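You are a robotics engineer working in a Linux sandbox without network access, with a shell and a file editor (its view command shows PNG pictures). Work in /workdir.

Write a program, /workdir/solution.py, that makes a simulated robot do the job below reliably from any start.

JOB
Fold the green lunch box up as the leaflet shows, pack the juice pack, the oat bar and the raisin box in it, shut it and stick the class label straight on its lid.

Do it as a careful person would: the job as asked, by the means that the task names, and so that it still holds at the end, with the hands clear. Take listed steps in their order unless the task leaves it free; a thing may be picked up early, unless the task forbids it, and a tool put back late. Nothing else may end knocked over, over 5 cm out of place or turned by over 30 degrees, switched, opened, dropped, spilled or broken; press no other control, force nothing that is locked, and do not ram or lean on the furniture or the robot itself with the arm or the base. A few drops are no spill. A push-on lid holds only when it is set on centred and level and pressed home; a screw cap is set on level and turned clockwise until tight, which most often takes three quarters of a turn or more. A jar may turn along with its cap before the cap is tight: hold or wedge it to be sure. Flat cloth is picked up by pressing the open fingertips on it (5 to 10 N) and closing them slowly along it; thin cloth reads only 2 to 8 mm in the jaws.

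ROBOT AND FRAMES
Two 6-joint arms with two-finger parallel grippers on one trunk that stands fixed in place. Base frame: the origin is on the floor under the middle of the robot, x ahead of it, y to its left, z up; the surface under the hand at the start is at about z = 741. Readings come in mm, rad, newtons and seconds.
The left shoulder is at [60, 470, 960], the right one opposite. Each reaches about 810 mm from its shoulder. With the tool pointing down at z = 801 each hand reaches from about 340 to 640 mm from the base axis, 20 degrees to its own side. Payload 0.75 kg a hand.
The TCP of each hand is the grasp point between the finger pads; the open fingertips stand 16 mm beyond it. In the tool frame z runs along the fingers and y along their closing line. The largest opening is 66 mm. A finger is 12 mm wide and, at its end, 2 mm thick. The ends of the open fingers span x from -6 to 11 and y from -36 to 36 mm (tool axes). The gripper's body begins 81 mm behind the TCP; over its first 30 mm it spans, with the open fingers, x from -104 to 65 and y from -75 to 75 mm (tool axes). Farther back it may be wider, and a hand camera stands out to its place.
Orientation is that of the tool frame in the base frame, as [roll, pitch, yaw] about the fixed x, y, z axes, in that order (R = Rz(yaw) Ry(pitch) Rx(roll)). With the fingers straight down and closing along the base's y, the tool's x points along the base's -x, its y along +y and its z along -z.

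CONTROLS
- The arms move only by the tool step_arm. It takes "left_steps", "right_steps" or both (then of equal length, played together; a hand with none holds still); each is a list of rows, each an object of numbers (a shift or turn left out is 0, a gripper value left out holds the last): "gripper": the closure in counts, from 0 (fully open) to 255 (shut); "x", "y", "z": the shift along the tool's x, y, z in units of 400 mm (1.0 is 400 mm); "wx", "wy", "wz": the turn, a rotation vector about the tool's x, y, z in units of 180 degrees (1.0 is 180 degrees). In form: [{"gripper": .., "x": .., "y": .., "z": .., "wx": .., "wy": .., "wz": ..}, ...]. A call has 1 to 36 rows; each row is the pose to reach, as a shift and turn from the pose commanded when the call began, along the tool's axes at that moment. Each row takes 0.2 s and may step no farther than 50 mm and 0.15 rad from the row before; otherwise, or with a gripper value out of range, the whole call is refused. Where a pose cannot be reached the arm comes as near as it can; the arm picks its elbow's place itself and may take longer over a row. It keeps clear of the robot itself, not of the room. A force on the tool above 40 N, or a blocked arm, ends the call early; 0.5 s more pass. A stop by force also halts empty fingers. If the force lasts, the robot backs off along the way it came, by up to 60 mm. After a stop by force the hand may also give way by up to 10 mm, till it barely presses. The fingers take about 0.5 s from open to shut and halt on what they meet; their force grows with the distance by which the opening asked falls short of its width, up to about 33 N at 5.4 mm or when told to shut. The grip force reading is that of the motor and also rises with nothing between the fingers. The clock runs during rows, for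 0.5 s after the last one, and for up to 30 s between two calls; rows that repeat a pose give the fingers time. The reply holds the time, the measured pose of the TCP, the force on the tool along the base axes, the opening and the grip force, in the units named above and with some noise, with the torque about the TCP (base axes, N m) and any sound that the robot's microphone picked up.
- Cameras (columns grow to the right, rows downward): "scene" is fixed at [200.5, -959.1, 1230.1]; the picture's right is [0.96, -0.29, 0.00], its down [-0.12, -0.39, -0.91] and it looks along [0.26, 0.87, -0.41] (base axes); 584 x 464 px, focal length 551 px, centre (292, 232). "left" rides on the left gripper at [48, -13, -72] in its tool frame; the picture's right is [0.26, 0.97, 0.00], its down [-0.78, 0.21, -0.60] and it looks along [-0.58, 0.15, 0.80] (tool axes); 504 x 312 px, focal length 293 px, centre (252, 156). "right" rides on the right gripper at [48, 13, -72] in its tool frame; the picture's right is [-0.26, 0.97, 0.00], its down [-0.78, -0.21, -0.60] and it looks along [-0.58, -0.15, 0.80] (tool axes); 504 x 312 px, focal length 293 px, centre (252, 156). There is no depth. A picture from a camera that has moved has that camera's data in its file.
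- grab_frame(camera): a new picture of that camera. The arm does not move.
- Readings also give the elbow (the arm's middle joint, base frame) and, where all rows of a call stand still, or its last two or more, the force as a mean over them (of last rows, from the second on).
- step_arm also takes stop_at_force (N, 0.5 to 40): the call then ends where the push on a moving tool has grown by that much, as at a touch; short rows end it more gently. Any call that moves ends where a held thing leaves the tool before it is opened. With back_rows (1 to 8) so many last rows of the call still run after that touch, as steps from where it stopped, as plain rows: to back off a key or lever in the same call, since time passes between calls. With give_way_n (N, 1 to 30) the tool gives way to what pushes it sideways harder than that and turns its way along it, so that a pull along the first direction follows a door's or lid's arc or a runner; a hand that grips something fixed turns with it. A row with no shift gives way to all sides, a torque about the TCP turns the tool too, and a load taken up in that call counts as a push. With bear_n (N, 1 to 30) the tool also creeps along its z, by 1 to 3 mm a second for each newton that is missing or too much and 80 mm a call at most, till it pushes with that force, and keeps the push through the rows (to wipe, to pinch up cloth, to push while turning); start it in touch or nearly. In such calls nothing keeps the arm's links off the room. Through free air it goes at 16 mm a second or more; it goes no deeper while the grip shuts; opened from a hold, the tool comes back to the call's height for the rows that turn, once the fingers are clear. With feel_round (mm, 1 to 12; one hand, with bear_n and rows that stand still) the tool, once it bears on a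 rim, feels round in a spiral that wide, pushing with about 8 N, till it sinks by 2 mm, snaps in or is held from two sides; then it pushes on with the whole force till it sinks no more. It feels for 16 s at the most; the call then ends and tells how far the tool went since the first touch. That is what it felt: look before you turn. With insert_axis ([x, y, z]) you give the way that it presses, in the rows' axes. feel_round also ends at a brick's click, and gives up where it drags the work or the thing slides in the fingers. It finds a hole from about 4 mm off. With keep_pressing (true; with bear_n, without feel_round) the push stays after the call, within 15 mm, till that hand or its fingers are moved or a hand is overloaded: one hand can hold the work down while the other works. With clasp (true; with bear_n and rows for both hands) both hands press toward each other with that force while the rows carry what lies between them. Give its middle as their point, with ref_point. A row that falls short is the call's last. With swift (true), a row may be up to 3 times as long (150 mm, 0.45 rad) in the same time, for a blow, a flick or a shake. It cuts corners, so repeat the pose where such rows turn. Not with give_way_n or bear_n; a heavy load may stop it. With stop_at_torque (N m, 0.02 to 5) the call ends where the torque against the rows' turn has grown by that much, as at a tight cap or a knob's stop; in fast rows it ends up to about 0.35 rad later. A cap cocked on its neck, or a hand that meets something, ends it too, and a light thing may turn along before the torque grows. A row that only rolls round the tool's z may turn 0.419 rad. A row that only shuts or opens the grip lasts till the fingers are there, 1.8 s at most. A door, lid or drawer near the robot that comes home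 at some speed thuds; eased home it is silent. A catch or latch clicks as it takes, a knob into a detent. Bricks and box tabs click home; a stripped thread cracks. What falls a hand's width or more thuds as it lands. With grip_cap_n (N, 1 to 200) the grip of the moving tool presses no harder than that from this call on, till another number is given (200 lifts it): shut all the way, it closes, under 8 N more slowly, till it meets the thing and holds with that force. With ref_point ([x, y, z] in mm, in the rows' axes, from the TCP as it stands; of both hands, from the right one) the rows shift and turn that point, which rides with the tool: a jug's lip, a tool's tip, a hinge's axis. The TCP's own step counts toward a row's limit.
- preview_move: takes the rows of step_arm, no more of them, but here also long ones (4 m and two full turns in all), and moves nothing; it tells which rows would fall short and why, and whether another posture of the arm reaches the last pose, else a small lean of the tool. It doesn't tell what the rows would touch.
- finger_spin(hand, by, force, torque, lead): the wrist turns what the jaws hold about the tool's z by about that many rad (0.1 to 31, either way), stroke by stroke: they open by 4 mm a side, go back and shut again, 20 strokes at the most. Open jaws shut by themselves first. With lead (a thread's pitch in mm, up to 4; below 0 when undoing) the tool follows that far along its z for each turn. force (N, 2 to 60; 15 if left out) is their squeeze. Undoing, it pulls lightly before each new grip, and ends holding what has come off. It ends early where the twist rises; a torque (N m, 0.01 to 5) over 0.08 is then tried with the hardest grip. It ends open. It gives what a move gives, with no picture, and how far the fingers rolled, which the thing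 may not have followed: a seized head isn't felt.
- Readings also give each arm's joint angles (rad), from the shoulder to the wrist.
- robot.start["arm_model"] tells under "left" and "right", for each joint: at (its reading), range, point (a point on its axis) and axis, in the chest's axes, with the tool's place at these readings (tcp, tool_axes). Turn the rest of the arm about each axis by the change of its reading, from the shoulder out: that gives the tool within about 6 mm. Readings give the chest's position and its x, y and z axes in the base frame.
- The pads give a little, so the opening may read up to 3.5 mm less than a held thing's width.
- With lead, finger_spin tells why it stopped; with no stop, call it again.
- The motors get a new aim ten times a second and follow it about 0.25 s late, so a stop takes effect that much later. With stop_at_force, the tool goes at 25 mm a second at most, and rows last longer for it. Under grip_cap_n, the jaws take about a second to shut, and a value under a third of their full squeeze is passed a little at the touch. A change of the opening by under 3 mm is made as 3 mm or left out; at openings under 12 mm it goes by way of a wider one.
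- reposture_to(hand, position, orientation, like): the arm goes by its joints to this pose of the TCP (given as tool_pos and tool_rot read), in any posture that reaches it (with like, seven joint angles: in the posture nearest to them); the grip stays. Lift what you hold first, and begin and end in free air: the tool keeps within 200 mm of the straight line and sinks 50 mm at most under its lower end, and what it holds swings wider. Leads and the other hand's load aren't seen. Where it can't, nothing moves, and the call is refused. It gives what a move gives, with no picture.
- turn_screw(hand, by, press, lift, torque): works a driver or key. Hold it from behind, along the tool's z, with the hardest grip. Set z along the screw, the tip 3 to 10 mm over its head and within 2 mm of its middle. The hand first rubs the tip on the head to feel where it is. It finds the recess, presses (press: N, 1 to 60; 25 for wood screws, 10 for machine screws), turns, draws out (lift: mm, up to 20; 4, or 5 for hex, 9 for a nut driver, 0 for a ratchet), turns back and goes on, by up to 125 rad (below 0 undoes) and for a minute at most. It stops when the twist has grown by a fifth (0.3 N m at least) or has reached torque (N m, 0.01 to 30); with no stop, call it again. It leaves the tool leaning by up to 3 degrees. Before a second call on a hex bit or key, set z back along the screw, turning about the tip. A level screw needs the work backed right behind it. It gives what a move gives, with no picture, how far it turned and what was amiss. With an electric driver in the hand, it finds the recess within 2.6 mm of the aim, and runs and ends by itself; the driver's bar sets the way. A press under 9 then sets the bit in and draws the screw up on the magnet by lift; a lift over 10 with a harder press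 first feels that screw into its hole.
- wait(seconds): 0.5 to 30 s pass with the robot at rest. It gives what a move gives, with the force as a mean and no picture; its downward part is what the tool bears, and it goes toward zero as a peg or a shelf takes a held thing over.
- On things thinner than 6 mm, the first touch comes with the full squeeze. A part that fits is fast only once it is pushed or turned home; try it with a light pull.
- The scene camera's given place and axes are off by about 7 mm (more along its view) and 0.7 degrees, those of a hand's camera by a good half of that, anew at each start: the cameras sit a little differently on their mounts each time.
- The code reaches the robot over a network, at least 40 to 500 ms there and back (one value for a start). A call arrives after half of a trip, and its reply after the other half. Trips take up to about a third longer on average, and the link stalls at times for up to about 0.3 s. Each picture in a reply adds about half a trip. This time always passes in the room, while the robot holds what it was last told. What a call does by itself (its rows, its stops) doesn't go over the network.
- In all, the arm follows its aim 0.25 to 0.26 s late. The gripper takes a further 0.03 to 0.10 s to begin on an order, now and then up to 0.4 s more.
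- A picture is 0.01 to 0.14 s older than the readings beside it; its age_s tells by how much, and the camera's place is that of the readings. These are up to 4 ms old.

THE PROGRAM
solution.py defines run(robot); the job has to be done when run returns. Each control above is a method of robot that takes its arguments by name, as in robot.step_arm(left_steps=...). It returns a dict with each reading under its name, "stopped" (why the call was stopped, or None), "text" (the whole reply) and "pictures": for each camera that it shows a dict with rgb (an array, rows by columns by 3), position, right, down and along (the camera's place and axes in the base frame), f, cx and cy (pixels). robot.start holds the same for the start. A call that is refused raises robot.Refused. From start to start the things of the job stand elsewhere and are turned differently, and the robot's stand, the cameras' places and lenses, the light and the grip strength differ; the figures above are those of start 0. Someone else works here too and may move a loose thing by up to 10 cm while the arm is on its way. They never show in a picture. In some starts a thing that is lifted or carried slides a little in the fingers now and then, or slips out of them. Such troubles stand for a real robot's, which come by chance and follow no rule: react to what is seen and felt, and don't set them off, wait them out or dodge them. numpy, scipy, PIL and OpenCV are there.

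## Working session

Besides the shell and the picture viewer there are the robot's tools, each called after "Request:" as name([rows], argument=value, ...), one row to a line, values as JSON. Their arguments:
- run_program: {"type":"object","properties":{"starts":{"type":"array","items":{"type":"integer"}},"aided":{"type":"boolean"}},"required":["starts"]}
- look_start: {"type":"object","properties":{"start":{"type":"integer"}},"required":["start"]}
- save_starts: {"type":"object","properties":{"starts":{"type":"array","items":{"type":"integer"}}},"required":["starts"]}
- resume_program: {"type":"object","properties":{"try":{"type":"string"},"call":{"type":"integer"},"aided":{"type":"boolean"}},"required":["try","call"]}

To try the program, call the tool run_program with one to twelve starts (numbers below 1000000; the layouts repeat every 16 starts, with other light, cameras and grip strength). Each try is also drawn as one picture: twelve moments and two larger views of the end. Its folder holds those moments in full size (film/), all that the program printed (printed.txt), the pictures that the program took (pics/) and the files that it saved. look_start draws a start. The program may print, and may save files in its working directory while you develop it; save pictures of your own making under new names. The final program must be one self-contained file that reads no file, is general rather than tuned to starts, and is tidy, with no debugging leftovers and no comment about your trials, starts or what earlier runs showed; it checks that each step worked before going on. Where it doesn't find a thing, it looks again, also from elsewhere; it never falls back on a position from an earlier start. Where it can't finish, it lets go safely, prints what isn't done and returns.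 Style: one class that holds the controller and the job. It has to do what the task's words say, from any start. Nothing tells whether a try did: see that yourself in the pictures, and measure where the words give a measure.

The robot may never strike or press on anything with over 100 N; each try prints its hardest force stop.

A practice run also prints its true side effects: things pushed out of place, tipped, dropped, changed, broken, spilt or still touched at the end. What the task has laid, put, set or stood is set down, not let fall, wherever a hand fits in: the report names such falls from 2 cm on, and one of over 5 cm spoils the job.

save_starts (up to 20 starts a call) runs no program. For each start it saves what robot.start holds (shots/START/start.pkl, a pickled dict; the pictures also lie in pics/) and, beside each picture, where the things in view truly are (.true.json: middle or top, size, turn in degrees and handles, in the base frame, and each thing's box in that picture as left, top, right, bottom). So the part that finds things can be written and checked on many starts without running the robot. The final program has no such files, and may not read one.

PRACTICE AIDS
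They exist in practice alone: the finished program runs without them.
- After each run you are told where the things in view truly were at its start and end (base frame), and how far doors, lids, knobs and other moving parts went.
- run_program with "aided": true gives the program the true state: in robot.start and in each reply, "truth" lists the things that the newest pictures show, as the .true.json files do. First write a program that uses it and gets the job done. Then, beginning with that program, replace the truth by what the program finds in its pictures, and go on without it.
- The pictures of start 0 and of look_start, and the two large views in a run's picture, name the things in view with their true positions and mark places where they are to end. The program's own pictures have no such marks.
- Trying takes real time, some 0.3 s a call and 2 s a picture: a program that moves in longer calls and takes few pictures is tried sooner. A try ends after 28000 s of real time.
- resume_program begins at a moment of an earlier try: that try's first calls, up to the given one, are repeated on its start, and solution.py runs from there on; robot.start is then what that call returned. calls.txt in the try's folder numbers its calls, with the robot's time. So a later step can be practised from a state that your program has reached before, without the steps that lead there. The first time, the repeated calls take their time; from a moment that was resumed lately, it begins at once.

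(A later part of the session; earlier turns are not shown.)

Request:
run_program(starts=[2,3,7,8,9,10,11,13], aided=true)

```text
start 2: the program did not end by itself; ended at 375 s after 199 calls; force stops 3, the hardest at 43 N; side effects: none; picture: runs/115_start2/film.png
truly, at the start (base frame, mm): green lunch box middle [318.0, 360.0, 744.0], turned -15.0 degrees; juice pack middle [600.0, 136.0, 758.0], turned 6.0 degrees; green lunch box inside top [319.0, 364.0, 746.0], turned -15.0 degrees; oat bar middle [619.0, 456.0, 751.0], turned -6.0 degrees; raisin box middle [730.0, 334.0, 752.0], turned 98.0 degrees; class label middle [176.0, 714.0, 818.0], turned -53.0 degrees; green lunch box back wall middle [340.0, 440.0, 744.0], turned to -0.0 degrees (shut 90.0, open 0.0); green lunch box lid middle [360.0, 519.0, 744.0], turned to -0.0 degrees (shut 90.0, open 0.0); green lunch box left back ear middle [224.0, 469.0, 744.0], turned to 0.0 degrees (shut 90.0, open 0.0); green lunch box left lid wing middle [256.0, 547.0, 744.0], turned to 0.0 degrees (shut 90.0, open 0.0); green lunch box left outer wall middle [195.0, 392.0, 744.0], turned to -0.0 degrees (shut 90.0, open 0.0); green lunch box tuck flap middle [380.0, 594.0, 744.0], turned to -0.0 degrees (shut 90.0, open 0.0); green lunch box right back ear middle [454.0, 409.0, 744.0], turned to 0.0 degrees (shut 90.0, open 0.0); green lunch box right lid wing middle [465.0, 492.0, 744.0], turned to 0.0 degrees (shut 90.0, open 0.0); green lunch box left wall top middle [164.0, 400.0, 744.0], turned to 0.0 degrees (shut 90.0, open 0.0); green lunch box front wall middle [297.0, 280.0, 744.0], turned to 0.0 degrees (shut 90.0, open 0.0)
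truly, at the end (base frame, mm): green lunch box middle [369.0, 490.0, 744.0], turned -24.0 degrees; juice pack middle [600.0, 136.0, 758.0], turned 6.0 degrees; green lunch box inside top [370.0, 494.0, 746.0], turned -24.0 degrees; oat bar middle [625.0, 456.0, 751.0], turned -1.0 degrees; raisin box middle [730.0, 334.0, 752.0], turned 98.0 degrees; class label middle [176.0, 714.0, 818.0], turned -53.0 degrees; green lunch box right back ear middle [507.0, 517.0, 757.0], turned to 33.2 degrees (shut 90.0, open 0.0); green lunch box right lid wing middle [535.0, 596.0, 744.0], turned to 0.5 degrees (shut 90.0, open 0.0); green lunch box right outer wall middle [485.0, 438.0, 744.0], turned to 0.1 degrees (shut 90.0, open 0.0); green lunch box right wall top middle [514.0, 425.0, 744.0], turned to 1.0 degrees (shut 90.0, open 0.0); green lunch box back wall middle [403.0, 566.0, 744.0], turned to -0.0 degrees (shut 90.0, open 0.0); green lunch box right inner wall middle [543.0, 412.0, 745.0], turned to 1.1 degrees (shut 90.0, open 0.0); green lunch box right front ear middle [453.0, 388.0, 771.0], turned to -3.3 degrees (shut 90.0, open 0.0); green lunch box lid middle [436.0, 640.0, 744.0], turned to 0.0 degrees (shut 90.0, open 0.0); green lunch box front wall middle [345.0, 438.0, 773.0], turned to 84.6 degrees (shut 90.0, open 0.0); green lunch box tuck flap middle [468.0, 711.0, 744.0], turned to 0.1 degrees (shut 90.0, open 0.0)
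truly, parts that move: green lunch box back wall turns from 90 (shut) to 0 (open) degrees: -0 at the start, -1.8 to 4.5 on the way, -0 at the end; green lunch box lid turns from 90 (shut) to 0 (open) degrees: -0 at the start, -0 to 0.3 on the way, 0 at the end; green lunch box left back ear turns from 90 (shut) to 0 (open) degrees: 0 at the start, 0 to 0.5 on the way, 0.5 at the end; green lunch box left lid wing turns from 90 (shut) to 0 (open) degrees: 0 at the start, 0 to 0 on the way, 0 at the end; green lunch box left outer wall turns from 90 (shut) to 0 (open) degrees: -0 at the start, -7.6 to 0.5 on the way, -0 at the end; green lunch box tuck flap turns from 90 (shut) to 0 (open) degrees: -0 at the start, -0 to 0.1 on the way, 0.1 at the end; green lunch box right back ear turns from 90 (shut) to 0 (open) degrees: 0 at the start, 0 to 62.1 on the way, 33.2 at the end; green lunch box right lid wing turns from 90 (shut) to 0 (open) degrees: 0 at the start, 0 to 0.5 on the way, 0.5 at the end

start 3: the program ran to its end; ended at 1807 s after 757 calls; force stops 0; side effects: none; picture: runs/115_start3/film.png
truly, at the start (base frame, mm): green lunch box middle [354.0, -8.0, 742.0], turned -39.0 degrees; juice pack middle [376.0, -325.0, 755.0], turned 147.0 degrees; green lunch box inside top [357.0, -5.0, 743.0], turned -39.0 degrees; oat bar middle [660.0, -250.0, 749.0], turned 114.0 degrees; raisin box middle [551.0, -313.0, 749.0], turned 36.0 degrees; class label middle [263.0, 395.0, 816.0], turned -63.0 degrees; green lunch box left back ear middle [313.0, 130.0, 742.0], turned to 0.0 degrees (shut 90.0, open 0.0); green lunch box back wall middle [406.0, 57.0, 742.0], turned to -0.0 degrees (shut 90.0, open 0.0); green lunch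 box left outer wall middle [255.0, 72.0, 742.0], turned to -0.0 degrees (shut 90.0, open 0.0); green lunch box left lid wing middle [373.0, 188.0, 742.0], turned to 0.0 degrees (shut 90.0, open 0.0); green lunch box left wall top middle [230.0, 92.0, 742.0], turned to 0.0 degrees (shut 90.0, open 0.0); green lunch box lid middle [457.0, 120.0, 742.0], turned to -0.0 degrees (shut 90.0, open 0.0); green lunch box left inner wall middle [205.0, 112.0, 742.0], turned to 0.0 degrees (shut 90.0, open 0.0); green lunch box left front ear middle [211.0, 3.0, 742.0], turned to -0.0 degrees (shut 90.0, open 0.0); green lunch box front wall middle [303.0, -73.0, 742.0], turned to 0.0 degrees (shut 90.0, open 0.0); green lunch box tuck flap middle [506.0, 181.0, 742.0], turned to -0.0 degrees (shut 90.0, open 0.0)
truly, at the end (base frame, mm): class label middle [441.0, 105.0, 799.0], turned -165.0 degrees; label feeder middle [301.0, 414.0, 778.0], turned -63.0 degrees; green lunch box front wall middle [441.0, 155.0, 771.0], turned to 89.3 degrees (shut 90.0, open 0.0); green lunch box tuck flap middle [442.0, 152.0, 770.0], turned to 88.1 degrees (shut 90.0, open 0.0)
truly, parts that move: green lunch box left back ear turns from 90 (shut) to 0 (open) degrees: 0 at the start, -8.4 to 108.9 on the way, 89.5 at the end; green lunch box back wall turns from 90 (shut) to 0 (open) degrees: -0 at the start, -0.2 to 141.2 on the way, 91.1 at the end; green lunch box left outer wall turns from 90 (shut) to 0 (open) degrees: -0 at the start, -1.6 to 91.9 on the way, 89.6 at the end; green lunch box left lid wing turns from 90 (shut) to 0 (open) degrees: 0 at the start, -24.3 to 140.8 on the way, 89 at the end; green lunch box left wall top turns from 90 (shut) to 0 (open) degrees: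 0 at the start, 0 to 82.5 on the way, 81.1 at the end; green lunch box lid turns from 90 (shut) to 0 (open) degrees: -0 at the start, -1.1 to 91.5 on the way, 91.4 at the end; green lunch box left inner wall turns from 90 (shut) to 0 (open) degrees: 0 at the start, -0.1 to 119.8 on the way, 98.1 at the end; green lunch box left front ear turns from 90 (shut) to 0 (open) degrees: -0 at the start, -1.3 to 141.2 on the way, 89.5 at the end

start 7: the program ran to its end; ended at 1878 s after 979 calls; force stops 0; side effects: none; picture: runs/115_start7/film.png
truly, at the start (base frame, mm): green lunch box middle [347.0, 133.0, 740.0], turned 156.0 degrees; juice pack middle [551.0, -362.0, 753.0], turned -81.0 degrees; green lunch box inside top [345.0, 129.0, 741.0], turned 156.0 degrees; oat bar middle [403.0, -161.0, 747.0], turned -156.0 degrees; raisin box middle [657.0, -235.0, 747.0], turned -66.0 degrees; class label middle [281.0, 350.0, 814.0], turned -56.0 degrees; green lunch box front wall middle [380.0, 209.0, 740.0], turned to 0.0 degrees (shut 90.0, open 0.0); green lunch box left front ear middle [488.0, 160.0, 740.0], turned to -0.0 degrees (shut 90.0, open 0.0); green lunch box right front ear middle [271.0, 255.0, 740.0], turned to -0.0 degrees (shut 90.0, open 0.0); green lunch box left outer wall middle [463.0, 82.0, 740.0], turned to -0.0 degrees (shut 90.0, open 0.0); green lunch box back wall middle [313.0, 57.0, 740.0], turned to -0.0 degrees (shut 90.0, open 0.0); green lunch box right outer wall middle [230.0, 184.0, 740.0], turned to -0.0 degrees (shut 90.0, open 0.0); label feeder middle [316.0, 374.0, 776.0], turned -56.0 degrees; green lunch box left wall top middle [493.0, 69.0, 740.0], turned to 0.0 degrees (shut 90.0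, open 0.0); green lunch box right wall top middle [200.0, 197.0, 740.0], turned to 0.0 degrees (shut 90.0, open 0.0); green lunch box left back ear middle [423.0, 11.0, 740.0], turned to 0.0 degrees (shut 90.0, open 0.0)
truly, at the end (base frame, mm): class label middle [400.0, -106.0, 797.0], turned 166.0 degrees; label feeder middle [316.0, 374.0, 776.0], turned -56.0 degrees; green lunch box back wall middle [402.0, -160.0, 769.0], turned to 91.2 degrees (shut 90.0, open 0.0)
truly, parts that move: green lunch box front wall turns from 90 (shut) to 0 (open) degrees: 0 at the start, 0 to 143.7 on the way, 89.2 at the end; green lunch box left front ear turns from 90 (shut) to 0 (open) degrees: -0 at the start, -18.2 to 143.5 on the way, 89.5 at the end; green lunch box right front ear turns from 90 (shut) to 0 (open) degrees: -0 at the start, -18.6 to 142.7 on the way, 89.5 at the end; green lunch box left outer wall turns from 90 (shut) to 0 (open) degrees: -0 at the start, -9.2 to 92.2 on the way, 89.6 at the end; green lunch box back wall turns from 90 (shut) to 0 (open) degrees: -0 at the start, -0.3 to 138.6 on the way, 91.2 at the end; green lunch box right outer wall turns from 90 (shut) to 0 (open) degrees: -0 at the start, -8.8 to 91.5 on the way, 89.6 at the end; green lunch box left wall top turns from 90 (shut) to 0 (open) degrees: 0 at the start, 0 to 79.5 on the way, 77.8 at the end; green lunch box right wall top turns from 90 (shut) to 0 (open) degrees: 0 at the start, 0 to 94 on the way, 82.1 at the end

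start 8: the program did not end by itself; ended at 311 s after 144 calls; force stops 1, the hardest at 40 N; side effects: none; picture: runs/115_start8/film.png
truly, at the start (base frame, mm): green lunch box middle [309.0, 389.0, 743.0], turned -36.0 degrees; juice pack middle [539.0, 123.0, 756.0], turned -56.0 degrees; green lunch box inside top [312.0, 392.0, 744.0], turned -36.0 degrees; oat bar middle [674.0, 371.0, 750.0], turned -138.0 degrees; raisin box middle [554.0, 323.0, 750.0], turned 130.0 degrees; class label middle [126.0, 695.0, 816.0], turned -65.0 degrees; green lunch box right front ear middle [357.0, 253.0, 743.0], turned to -0.0 degrees (shut 90.0, open 0.0); green lunch box back wall middle [358.0, 456.0, 743.0], turned to -0.0 degrees (shut 90.0, open 0.0); green lunch box left back ear middle [262.0, 525.0, 743.0], turned to 0.0 degrees (shut 90.0, open 0.0); green lunch box front wall middle [260.0, 322.0, 743.0], turned to 0.0 degrees (shut 90.0, open 0.0); green lunch box left outer wall middle [206.0, 464.0, 743.0], turned to -0.0 degrees (shut 90.0, open 0.0); green lunch box lid middle [407.0, 522.0, 743.0], turned to -0.0 degrees (shut 90.0, open 0.0); green lunch box right back ear middle [453.0, 385.0, 743.0], turned to 0.0 degrees (shut 90.0, open 0.0); green lunch box right outer wall middle [412.0, 314.0, 743.0], turned to -0.0 degrees (shut 90.0, open 0.0); green lunch box left wall top middle [180.0, 484.0, 743.0], turned to 0.0 degrees (shut 90.0, open 0.0); green lunch box left front ear middle [165.0, 393.0, 743.0], turned to -0.0 degrees (shut 90.0, open 0.0)
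truly, at the end (base frame, mm): green lunch box middle [356.0, 415.0, 743.0], turned -36.0 degrees; juice pack middle [539.0, 123.0, 756.0], turned -56.0 degrees; oat bar middle [674.0, 371.0, 750.0], turned -138.0 degrees; raisin box middle [592.0, 364.0, 750.0], turned 144.0 degrees; class label middle [126.0, 695.0, 816.0], turned -65.0 degrees; green lunch box left back ear middle [311.0, 549.0, 757.0], turned to 35.7 degrees (shut 90.0, open 0.0); green lunch box left lid wing middle [365.0, 612.0, 743.0], turned to 0.5 degrees (shut 90.0, open 0.0); green lunch box left outer wall middle [253.0, 490.0, 743.0], turned to 0.6 degrees (shut 90.0, open 0.0); green lunch box back wall middle [405.0, 483.0, 743.0], turned to 0.1 degrees (shut 90.0, open 0.0); green lunch box left wall top middle [226.0, 510.0, 743.0], turned to 0.9 degrees (shut 90.0, open 0.0); green lunch box left inner wall middle [201.0, 528.0, 744.0], turned to 0.0 degrees (shut 90.0, open 0.0); green lunch box left front ear middle [225.0, 435.0, 770.0], turned to -16.3 degrees (shut 90.0, open 0.0); green lunch box lid middle [452.0, 548.0, 743.0], turned to 0.4 degrees (shut 90.0, open 0.0); green lunch box front wall middle [323.0, 371.0, 772.0], turned to 89.0 degrees (shut 90.0, open 0.0); green lunch box tuck flap middle [498.0, 611.0, 744.0], turned to 0.1 degrees (shut 90.0, open 0.0); green lunch box right back ear middle [499.0, 411.0, 743.0], turned to 0.3 degrees (shut 90.0, open 0.0)
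truly, parts that move: green lunch box right front ear turns from 90 (shut) to 0 (open) degrees: -0 at the start, -34.6 to 63.4 on the way, -5.9 at the end; green lunch box back wall turns from 90 (shut) to 0 (open) degrees: -0 at the start, -0 to 2.4 on the way, 0.1 at the end; green lunch box left back ear turns from 90 (shut) to 0 (open) degrees: 0 at the start, 0 to 64 on the way, 35.7 at the end; green lunch box front wall turns from 90 (shut) to 0 (open) degrees: 0 at the start, 0 to 149.7 on the way, 89 at the end; green lunch box left outer wall turns from 90 (shut) to 0 (open) degrees: -0 at the start, -0 to 0.8 on the way, 0.6 at the end; green lunch box lid turns from 90 (shut) to 0 (open) degrees: -0 at the start, -0 to 0.5 on the way, 0.4 at the end; green lunch box right back ear turns from 90 (shut) to 0 (open) degrees: 0 at the start, 0 to 0.6 on the way, 0.3 at the end; green lunch box right outer wall turns from 90 (shut) to 0 (open) degrees: -0 at the start, -0 to 0.5 on the way, 0.5 at the end

start 9: the program ran to its end; ended at 1831 s after 686 calls; force stops 0; side effects: none; picture: runs/115_start9/film.png
truly, at the start (base frame, mm): green lunch box middle [340.0, 28.0, 745.0], turned -110.0 degrees; juice pack middle [376.0, -384.0, 759.0], turned 44.0 degrees; green lunch box inside top [344.0, 27.0, 747.0], turned -110.0 degrees; oat bar middle [415.0, -233.0, 752.0], turned 161.0 degrees; raisin box middle [605.0, -336.0, 753.0], turned -137.0 degrees; class label middle [421.0, 343.0, 819.0], turned -42.0 degrees; green lunch box front wall middle [262.0, 56.0, 745.0], turned to 0.0 degrees (shut 90.0, open 0.0); green lunch box left outer wall middle [383.0, 148.0, 745.0], turned to -0.0 degrees (shut 90.0, open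 0.0); green lunch box left front ear middle [303.0, 167.0, 745.0], turned to -0.0 degrees (shut 90.0, open 0.0); green lunch box back wall middle [418.0, 0.0, 745.0], turned to -0.0 degrees (shut 90.0, open 0.0); green lunch box right back ear middle [376.0, -111.0, 745.0], turned to 0.0 degrees (shut 90.0, open 0.0); green lunch box left wall top middle [394.0, 178.0, 745.0], turned to 0.0 degrees (shut 90.0, open 0.0); green lunch box left back ear middle [457.0, 112.0, 745.0], turned to 0.0 degrees (shut 90.0, open 0.0); green lunch box right inner wall middle [275.0, -152.0, 745.0], turned to 0.0 degrees (shut 90.0, open 0.0); green lunch box right wall top middle [285.0, -122.0, 745.0], turned to 0.0 degrees (shut 90.0, open 0.0); green lunch box right lid wing middle [458.0, -130.0, 745.0], turned to 0.0 degrees (shut 90.0, open 0.0)
truly, at the end (base frame, mm): green lunch box middle [403.0, -236.0, 745.0], turned 115.0 degrees; juice pack middle [578.0, -524.0, 759.0], turned 130.0 degrees; green lunch box inside top [399.0, -238.0, 747.0], turned 115.0 degrees; oat bar middle [438.0, -452.0, 752.0], turned 138.0 degrees; raisin box middle [448.0, -554.0, 753.0], turned -56.0 degrees; class label middle [421.0, 343.0, 819.0], turned -42.0 degrees; green lunch box tuck flap middle [271.0, -297.0, 899.0], turned to -0.2 degrees (shut 90.0, open 0.0); green lunch box left lid wing middle [339.0, -385.0, 826.0], turned to 0.2 degrees (shut 90.0, open 0.0); green lunch box lid middle [294.0, -287.0, 825.0], turned to 39.6 degrees (shut 90.0, open 0.0); green lunch box left back ear middle [386.0, -355.0, 779.0], turned to 75.4 degrees (shut 90.0, open 0.0); green lunch box left inner wall middle [471.0, -383.0, 813.0], turned to 0.9 degrees (shut 90.0, open 0.0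); green lunch box left wall top middle [462.0, -364.0, 790.0], turned to 0.8 degrees (shut 90.0, open 0.0); label feeder middle [450.0, 375.0, 781.0], turned -42.0 degrees; green lunch box back wall middle [331.0, -269.0, 761.0], turned to 31.4 degrees (shut 90.0, open 0.0); green lunch box left outer wall middle [453.0, -343.0, 766.0], turned to 45.9 degrees (shut 90.0, open 0.0); green lunch box right lid wing middle [245.0, -190.0, 825.0], turned to -7.6 degrees (shut 90.0, open 0.0)
truly, parts that move: green lunch box front wall turns from 90 (shut) to 0 (open) degrees: 0 at the start, 0 to 142.9 on the way, 88.1 at the end; green lunch box left outer wall turns from 90 (shut) to 0 (open) degrees: -0 at the start, -1.6 to 91.8 on the way, 45.9 at the end; green lunch box left front ear turns from 90 (shut) to 0 (open) degrees: -0 at the start, -16.6 to 142.1 on the way, 84.1 at the end; green lunch box back wall turns from 90 (shut) to 0 (open) degrees: -0 at the start, -0 to 139.4 on the way, 31.4 at the end; green lunch box right back ear turns from 90 (shut) to 0 (open) degrees: 0 at the start, -3.6 to 130.3 on the way, 89.1 at the end; green lunch box left wall top turns from 90 (shut) to 0 (open) degrees: 0 at the start, 0 to 1.3 on the way, 0.8 at the end; green lunch box left back ear turns from 90 (shut) to 0 (open) degrees: 0 at the start, -1.3 to 129.7 on the way, 75.4 at the end; green lunch box right inner wall turns from 90 (shut) to 0 (open) degrees: 0 at the start, -0.1 to 100.1 on the way, 96 at the end

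start 10: the program ran to its end; ended at 1642 s after 744 calls; force stops 1, the hardest at 40 N; side effects: lunch juice broken; picture: runs/115_start10/film.png
truly, at the start (base frame, mm): green lunch box middle [195.0, 639.0, 743.0], turned -23.0 degrees; juice pack middle [663.0, 507.0, 757.0], turned -70.0 degrees; green lunch box inside top [197.0, 642.0, 745.0], turned -23.0 degrees; oat bar middle [500.0, 650.0, 750.0], turned 118.0 degrees; raisin box middle [487.0, 450.0, 751.0], turned 134.0 degrees; class label middle [19.0, 917.0, 817.0], turned -7.0 degrees; green lunch box right front ear middle [272.0, 517.0, 743.0], turned to -0.0 degrees (shut 90.0, open 0.0); green lunch box right inner wall middle [371.0, 563.0, 743.0], turned to 0.0 degrees (shut 90.0, open 0.0); green lunch box right wall top middle [342.0, 576.0, 743.0], turned to 0.0 degrees (shut 90.0, open 0.0); green lunch box right outer wall middle [312.0, 588.0, 743.0], turned to -0.0 degrees (shut 90.0, open 0.0); green lunch box front wall middle [163.0, 563.0, 743.0], turned to 0.0 degrees (shut 90.0, open 0.0); green lunch box right back ear middle [337.0, 667.0, 743.0], turned to 0.0 degrees (shut 90.0, open 0.0)
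truly, at the end (base frame, mm): class label middle [331.0, 593.0, 800.0], turned -172.0 degrees; green lunch box right wall top middle [250.0, 576.0, 802.0], turned to 83.6 degrees (shut 90.0, open 0.0); green lunch box lid middle [344.0, 588.0, 799.0], turned to 91.5 degrees (shut 90.0, open 0.0); green lunch box right lid wing middle [258.0, 576.0, 778.0], turned to 89.0 degrees (shut 90.0, open 0.0); green lunch box right inner wall middle [254.0, 576.0, 773.0], turned to 95.7 degrees (shut 90.0, open 0.0); green lunch box right outer wall middle [247.0, 575.0, 772.0], turned to 89.6 degrees (shut 90.0, open 0.0); green lunch box left wall top middle [438.0, 601.0, 802.0], turned to 82.3 degrees (shut 90.0, open 0.0); green lunch box tuck flap middle [337.0, 639.0, 771.0], turned to 88.1 degrees (shut 90.0, open 0.0); green lunch box front wall middle [337.0, 642.0, 772.0], turned to 89.4 degrees (shut 90.0, open 0.0); green lunch box left lid wing middle [431.0, 600.0, 778.0], turned to 89.0 degrees (shut 90.0, open 0.0); green lunch box left inner wall middle [435.0, 601.0, 774.0], turned to 97.0 degrees (shut 90.0, open 0.0); green lunch box left outer wall middle [442.0, 602.0, 772.0], turned to 89.6 degrees (shut 90.0, open 0.0)
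truly, parts that move: green lunch box right front ear turns from 90 (shut) to 0 (open) degrees: -0 at the start, -13.8 to 142.7 on the way, 89.5 at the end; green lunch box right inner wall turns from 90 (shut) to 0 (open) degrees: 0 at the start, 0 to 99.8 on the way, 95.7 at the end; green lunch box right wall top turns from 90 (shut) to 0 (open) degrees: 0 at the start, 0 to 98.1 on the way, 83.6 at the end; green lunch box right outer wall turns from 90 (shut) to 0 (open) degrees: -0 at the start, -1.4 to 91.7 on the way, 89.6 at the end; green lunch box front wall turns from 90 (shut) to 0 (open) degrees: 0 at the start, 0 to 141.8 on the way, 89.4 at the end; green lunch box right back ear turns from 90 (shut) to 0 (open) degrees: 0 at the start, -1.2 to 129.3 on the way, 89.5 at the end; green lunch box back wall turns from 90 (shut) to 0 (open) degrees: -0 at the start, -0 to 140.2 on the way, 91.1 at the end; green lunch box left front ear turns from 90 (shut) to 0 (open) degrees: -0 at the start, -11.3 to 143.6 on the way, 89.5 at the end

start 11: the program ran to its end; ended at 1775 s after 908 calls; force stops 0; side effects: lunch juice broken; picture: runs/115_start11/film.png
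truly, at the start (base frame, mm): green lunch box middle [377.0, -28.0, 735.0], turned -81.0 degrees; juice pack middle [428.0, -304.0, 749.0], turned -70.0 degrees; green lunch box inside top [381.0, -27.0, 737.0], turned -81.0 degrees; oat bar middle [562.0, -238.0, 742.0], turned -161.0 degrees; raisin box middle [548.0, -399.0, 743.0], turned 58.0 degrees; class label middle [521.0, 297.0, 809.0], turned -50.0 degrees; green lunch box left outer wall middle [357.0, 98.0, 735.0], turned to -0.0 degrees (shut 90.0, open 0.0); green lunch box left wall top middle [352.0, 130.0, 735.0], turned to 0.0 degrees (shut 90.0, open 0.0); green lunch box left inner wall middle [347.0, 161.0, 735.0], turned to 0.0 degrees (shut 90.0, open 0.0); green lunch box left front ear middle [278.0, 77.0, 735.0], turned to -0.0 degrees (shut 90.0, open 0.0); green lunch box right inner wall middle [406.0, -217.0, 735.0], turned to 0.0 degrees (shut 90.0, open 0.0); green lunch box left back ear middle [439.0, 102.0, 735.0], turned to 0.0 degrees (shut 90.0, open 0.0); green lunch box right wall top middle [401.0, -186.0, 735.0], turned to 0.0 degrees (shut 90.0, open 0.0); green lunch box front wall middle [295.0, -41.0, 735.0], turned to 0.0 degrees (shut 90.0, open 0.0); green lunch box right outer wall middle [396.0, -154.0, 735.0], turned to -0.0 degrees (shut 90.0, open 0.0); green lunch box right front ear middle [314.0, -158.0, 735.0], turned to -0.0 degrees (shut 90.0, open 0.0)
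truly, at the end (base frame, mm): class label middle [401.0, 61.0, 793.0], turned -173.0 degrees; label feeder middle [554.0, 324.0, 771.0], turned -50.0 degrees
truly, parts that move: green lunch box left outer wall turns from 90 (shut) to 0 (open) degrees: -0 at the start, -2.8 to 91.3 on the way, 89.6 at the end; green lunch box left wall top turns from 90 (shut) to 0 (open) degrees: 0 at the start, 0 to 80.6 on the way, 79.1 at the end; green lunch box left inner wall turns from 90 (shut) to 0 (open) degrees: 0 at the start, 0 to 122.9 on the way, 100.1 at the end; green lunch box left front ear turns from 90 (shut) to 0 (open) degrees: -0 at the start, -1.4 to 140.8 on the way, 89.5 at the end; green lunch box right inner wall turns from 90 (shut) to 0 (open) degrees: 0 at the start, 0 to 99.6 on the way, 95.3 at the end; green lunch box left back ear turns from 90 (shut) to 0 (open) degrees: 0 at the start, -6.2 to 110.2 on the way, 89.5 at the end; green lunch box right wall top turns from 90 (shut) to 0 (open) degrees: 0 at the start, 0 to 95.7 on the way, 84 at the end; green lunch box front wall turns from 90 (shut) to 0 (open) degrees: 0 at the start, 0 to 142 on the way, 89.4 at the end

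start 13: the program ran to its end; ended at 1665 s after 773 calls; force stops 0; side effects: lunch juice broken; picture: runs/115_start13/film.png
truly, at the start (base frame, mm): green lunch box middle [417.0, -10.0, 735.0], turned 72.0 degrees; juice pack middle [352.0, -359.0, 749.0], turned -95.0 degrees; green lunch box inside top [413.0, -9.0, 737.0], turned 72.0 degrees; oat bar middle [495.0, -327.0, 742.0], turned 31.0 degrees; raisin box middle [261.0, -193.0, 743.0], turned 53.0 degrees; class label middle [493.0, 400.0, 809.0], turned -64.0 degrees; green lunch box back wall middle [337.0, 15.0, 735.0], turned to -0.0 degrees (shut 90.0, open 0.0); green lunch box right back ear middle [375.0, 127.0, 735.0], turned to 0.0 degrees (shut 90.0, open 0.0); green lunch box right lid wing middle [292.0, 143.0, 735.0], turned to 0.0 degrees (shut 90.0, open 0.0); green lunch box lid middle [260.0, 40.0, 735.0], turned to -0.0 degrees (shut 90.0, open 0.0); green lunch box right outer wall middle [455.0, 111.0, 735.0], turned to -0.0 degrees (shut 90.0, open 0.0); green lunch box right wall top middle [465.0, 142.0, 735.0], turned to 0.0 degrees (shut 90.0, open 0.0); green lunch box tuck flap middle [186.0, 63.0, 735.0], turned to -0.0 degrees (shut 90.0, open 0.0); green lunch box right inner wall middle [475.0, 172.0, 735.0], turned to 0.0 degrees (shut 90.0, open 0.0); green lunch box left back ear middle [303.0, -99.0, 735.0], turned to 0.0 degrees (shut 90.0, open 0.0); green lunch box left lid wing middle [227.0, -63.0, 735.0], turned to 0.0 degrees (shut 90.0, open 0.0)
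truly, at the end (base frame, mm): class label middle [422.0, 89.0, 793.0], turned -56.0 degrees; label feeder middle [532.0, 419.0, 771.0], turned -64.0 degrees; green lunch box right wall top middle [376.0, 160.0, 794.0], turned to 84.7 degrees (shut 90.0, open 0.0); green lunch box right outer wall middle [374.0, 163.0, 765.0], turned to 89.5 degrees (shut 90.0, open 0.0); green lunch box right inner wall middle [378.0, 157.0, 765.0], turned to 94.5 degrees (shut 90.0, open 0.0); green lunch box right lid wing middle [379.0, 153.0, 770.0], turned to 89.0 degrees (shut 90.0, open 0.0)
truly, parts that move: green lunch box back wall turns from 90 (shut) to 0 (open) degrees: -0 at the start, -0.6 to 140.4 on the way, 91.3 at the end; green lunch box right back ear turns from 90 (shut) to 0 (open) degrees: 0 at the start, -8.9 to 129.6 on the way, 89.5 at the end; green lunch box right lid wing turns from 90 (shut) to 0 (open) degrees: 0 at the start, 0 to 138.8 on the way, 89 at the end; green lunch box lid turns from 90 (shut) to 0 (open) degrees: -0 at the start, -1.2 to 91.4 on the way, 91.3 at the end; green lunch box right outer wall turns from 90 (shut) to 0 (open) degrees: -0 at the start, -0 to 92.2 on the way, 89.5 at the end; green lunch box right wall top turns from 90 (shut) to 0 (open) degrees: 0 at the start, -0.1 to 98.1 on the way, 84.7 at the end; green lunch box tuck flap turns from 90 (shut) to 0 (open) degrees: -0 at the start, -5.9 to 126 on the way, 88.3 at the end; green lunch box right inner wall turns from 90 (shut) to 0 (open) degrees: 0 at the start, -0.1 to 99.3 on the way, 94.5 at the end
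```

```bash
cd /workdir; cat /tmp/mall.txt; dev/sum.sh
```

```text
26:13/1/3 27:47/9/3 40:40/9/1 23:39/9/0 18:48/8/3 34:44/6/3 21:33/5/0 22:35/5/0 42:39/10/0 44:47/5/3 45:46/5/3 30:40/10/0 46:45/5/3 31:51/11/3 
# 115_start10: drag drag lift-rfe drag lift-rfe lift-rfe f f drag f lift-lbe slide b slide lfe lbe lo lo rfe slide rbe ro slide ro right lock-lw lock-rw take-jp pack-jp take-rb pack-rb take-ob pack-ob lw rw slide lw rw f shut take-l stick press 
find0 9 feeder 70 0.86 [ 17.8 -21.9  -1. ] -6
find4 29 juice pack 70 0.92 [ 3.  15.2 -0.5] 0
Setback in folding the box: stopped in row 4 (left hand): the force on the tool passed its limit at 40 N (the 
find10 519 juice pack 50 0.71 [ -6.2 -10.2  -3.7] 0
The label lies on the lid, 1 degrees from straight.
# 115_start11: f f f f take-rb set-rba take-jp set-jpa take-ob set-oba lift-rfe lift-rfe f slide f lift-lbe lift-lbe slide b lfe lbe lo rfe slide lo rbe ro slide ro right lock-lw lock-rw take-jp pack-jp take-rb pack-rb take-ob pack-ob lw rw slide lw rw f shut drag take-l stick press 
obs62 589 sr FAIL 0/1 mv 0 0  | d[-1.2 -1.6  2.1] -0.0 t0 rt=84 ri=95
obs64 600 sr FAIL 0/0 mv 0 0  | d[-2.3 -1.5  2.1] -0.5 t0 rt=84 ri=95
obs66 625 sr FAIL 7/8 mv 0 0  | d[-1.8 -0.7  2.1] -0.4 t0 lid=-0 lt=79 li=100 rt=84 ri=95
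obs68 636 sr FAIL 8/9 mv 0 0  | d[-2.6 -1.4  2.1] -0.6 t0 lid=-0 lt=79 li=100 rt=84 ri=95
obs70 661 sr FAIL 1/2 mv 0 0  | d[-1.7 -1.3  2.1] -0.3 t0 lid=-0 lt=79 li=100 rt=84 ri=95
obs72 672 sr FAIL 0/1 mv 0 0  | d[-2.1 -1.5  2.2] -0.6 t0 lid=-0 lt=79 li=100 rt=84 ri=95
find22 676 oat bar 50 0.68 [-0.4 -1.2 -5.2] 0
obs76 706 sr FAIL 0/0 mv 0 0  | d[-1.6 -2.7  2.1] 0.6 t0 lid=1 rt=84 ri=95
# 115_start13: f f f take-jp set-jpa take-ob set-oba take-rb set-rba drag lift-lfe lift-lfe f f f f lift-lbe slide b lfe lbe lbe lo rfe slide lo rbe ro slide ro right lock-lw lock-rw take-jp pack-jp take-rb pack-rb take-ob pack-ob lw rw slide f shut drag take-l stick press 
find16 558 juice pack 50 0.75 [-0.9  1.5 -5.9] -1
find22 600 oat bar 50 0.72 [ 1.8 -2.1 -5.5] 0
The label lies on the lid, 1 degrees from straight.
# 115_start2: lift-rfe lift-rfe drag lift-lfe drag f f f f f lift-rbe lift-rbe 
  ! 120 stopped in row 19 (left hand): the force on the tool passed its limit at 43 N (the readings are from a
  ! 133 stopped in row 14 (left hand): the force on the tool passed its limit at 40 N (the readings are from a
  ! 146 stopped in row 13 (left hand): the force on the tool passed its limit at 42 N (the readings are from a
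# 115_start3: f f f take-ob set-oba take-rb set-rba take-jp set-jpa lift-rfe f f slide lift-lbe slide b lfe lbe lo rfe slide lo slide rbe ro ro ro right lock-lw lock-rw take-jp pack-jp take-rb pack-rb take-ob pack-ob lw rw slide lw rw f shut drag take-l stick press 
find22 574 oat bar 50 0.68 [ 1.   5.1 -5. ] 2
The label lies on the lid, 1 degrees from straight.
# 115_start7: lift-lfe lift-lfe f f f take-jp set-jpa take-rb set-rba take-ob set-oba drag lift-rfe drag f f f lift-lbe lift-lbe slide b rfe drag lfe slide lbe lo lo slide rbe slide ro ro drag ro slide right lock-lw slide lock-rw slide take-jp pack-jp take-rb pack-rb take-ob pack-ob lw rw slide rw f shut drag take-l stick press 
obs8 23 l FAIL 6/6 mv 0 0  | d[-3.9 -3.7  0.9] -0.4 t0 
obs13 34 r FAIL 0/10 mv 0 0  | d[0.7 4.8 1.4] -0.7 t0 
obs83 709 sr FAIL 2/2 mv 0 0  | d[-1.1  3.2  1.2] -0.9 t0 lt=78 li=101
obs85 720 sr FAIL 3/4 mv 0 0  | d[-2.7  2.2  1.2] -0.7 t0 lt=78 li=101
obs89 762 sr FAIL 11/12 mv 0 0  | d[-2.6  2.7  1.1] -0.2 t0 lid=-0 lt=78 li=101
obs91 773 sr FAIL 11/11 mv 0 0  | d[-3.   2.7  1.1] -0.2 t0 lid=-0 lt=78 li=101
The label lies on the lid, 1 degrees from straight.
# 115_start8: drag lift-rfe lift-rfe lift-rfe f f lift-lbe 
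  ! 44 stopped in row 9 (left hand): the force on the tool passed its limit at 40 N (the readings are from aft
Setback in folding the box: stopped in row 9 (left hand): the force on the tool passed its limit at 40 N (the 
# 115_start9: f f f f f take-rb set-rba take-jp set-jpa take-ob set-oba lift-lfe f drag f lift-rbe slide b lfe lfe rfe slide lbe lo lo slide rbe ro slide ro right lock-rw slide slide 
obs60 457 sr FAIL 66/114 mv 0 0  | d[  2.1 -14.    0.7] -0.0 t0 ba=31 lid=40 rt=83 ri=96
obs62 465 sr FAIL 68/120 mv 0 0  | d[2.6 1.4 0.8] -0.2 t0 ba=31 lid=40 rt=83 ri=96
obs63 466 sr FAIL 69/119 mv 0 0  | d[2.6 1.4 0.8] -0.2 t0 ba=31 lid=40 rt=83 ri=96
obs64 469 srr FAIL 150/291 mv 0 0  | d[2.6 1.4 0.8] -0.2 t0 ba=31 lid=40 fl=-0 rt=83 ri=96 rw=-8
obs65 472 srr FAIL 143/285 mv 0 0  | d[2.6 1.4 0.8] -0.2 t0 ba=31 lid=40 fl=-0 lbe=76 lw=0 rt=83 ri=96 rw=-8
obs67 477 srr FAIL 52/365 mv 0 0  | d[-10.4  -9.3   0.8] -3.2 t0 lid=40 fl=-0 lbe=76 lo=46 lw=0 rt=83 ri=96 rw
obs69 484 sr FAIL 67/119 mv 0 0  | d[ 2.2 -0.1  0.8] -0.3 t0 ba=31 lid=40 lfe=84 rt=83 ri=96
obs70 491 sr FAIL 76/159 mv 0 0  | d[ 1.5 -0.9  0.8] 0.8 t0 ba=31 lid=40 lfe=84 rt=83 ri=96
Not done: folding the box
```

```bash
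cd /workdir; ls runs | tail -5; ls runs/115*; cat dev/sum.sh; cat dev/o.sh; cat dev/build.py
```

```text
115_start2
115_start3
115_start7
115_start8
115_start9
runs/115_start10:
calls.txt
film
film.png
log.pkl
out.txt
pics
printed.txt
solution.py

runs/115_start11:
calls.txt
film
film.png
log.pkl
out.txt
pics
printed.txt
solution.py

runs/115_start13:
calls.txt
film
film.png
log.pkl
out.txt
pics
printed.txt
solution.py

runs/115_start2:
calls.txt
film
film.png
out.txt
pics
printed.txt
solution.py

runs/115_start3:
calls.txt
film
film.png
log.pkl
out.txt
pics
printed.txt
solution.py

runs/115_start7:
calls.txt
film
film.png
log.pkl
out.txt
pics
printed.txt
solution.py

runs/115_start8:
calls.txt
film
film.png
out.txt
pics
printed.txt
solution.py

runs/115_start9:
calls.txt
film
film.png
log.pkl
out.txt
pics
printed.txt
solution.py
#!/bin/bash
# one-paragraph digest of each run of the latest (or given) batch
n=${1:-$(ls /workdir/runs | sort | tail -1 | cut -d_ -f1)}
for d in /workdir/runs/${n}_*; do echo "# $(basename $d): $(grep ^DO $d/out.txt | sed -E 's/^DO [0-9]+ t[0-9]+ //; s/ [lr] .*//; s/feel table/f/; s/(fold|lift|lock|pack|take|set) ([a-z])[a-z]* ?([a-z])?[a-z]* ?([a-z])?[a-z]*/\1-\2\3\4/; s/fold-//; s/ .*//' | tr '\n' ' ')"; grep -E "Setback|Error|FAIL|force on the tool|thud|The label|^find" $d/out.txt | cut -c1-${W:-110} | head -${N:-8}; grep "Not done" $d/out.txt | head -1; done
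#!/bin/bash
# o.sh [pattern-to-drop] : out.txt of the latest run(s)
n=$(ls /workdir/runs | sort | tail -1 | cut -d_ -f1)
for d in /workdir/runs/${n}_*; do echo "# $(basename $d)"; grep -Ev "${1:-^obs.* ok }" $d/out.txt | cut -c1-${W:-200} | head -${N:-70}; done
# usage: build.py [try mark] < test.py
import sys,glob,pickle,base64,zlib
src=''.join(open(f).read() for f in sorted(glob.glob('/workdir/dev/src/*.py')))
ck=''
if len(sys.argv)>2:
    d=min(glob.glob(f'/workdir/runs/{sys.argv[1]}*'),key=len); b=pickle.load(open(d+'/log.pkl','rb'))['ck'][sys.argv[2]]
    ck=base64.b85encode(zlib.compress(b)).decode(); print('resume',d.split('/')[-1],pickle.loads(b)['n'])
t=sys.stdin.read(); open('/workdir/dev/last_test.py','w').write(t)
s=src+'\nCKPT=%r\n'%ck+open('/workdir/dev/harness.py').read()+t
compile(s,'s','exec'); open('/workdir/solution.py','w').write(s)
```

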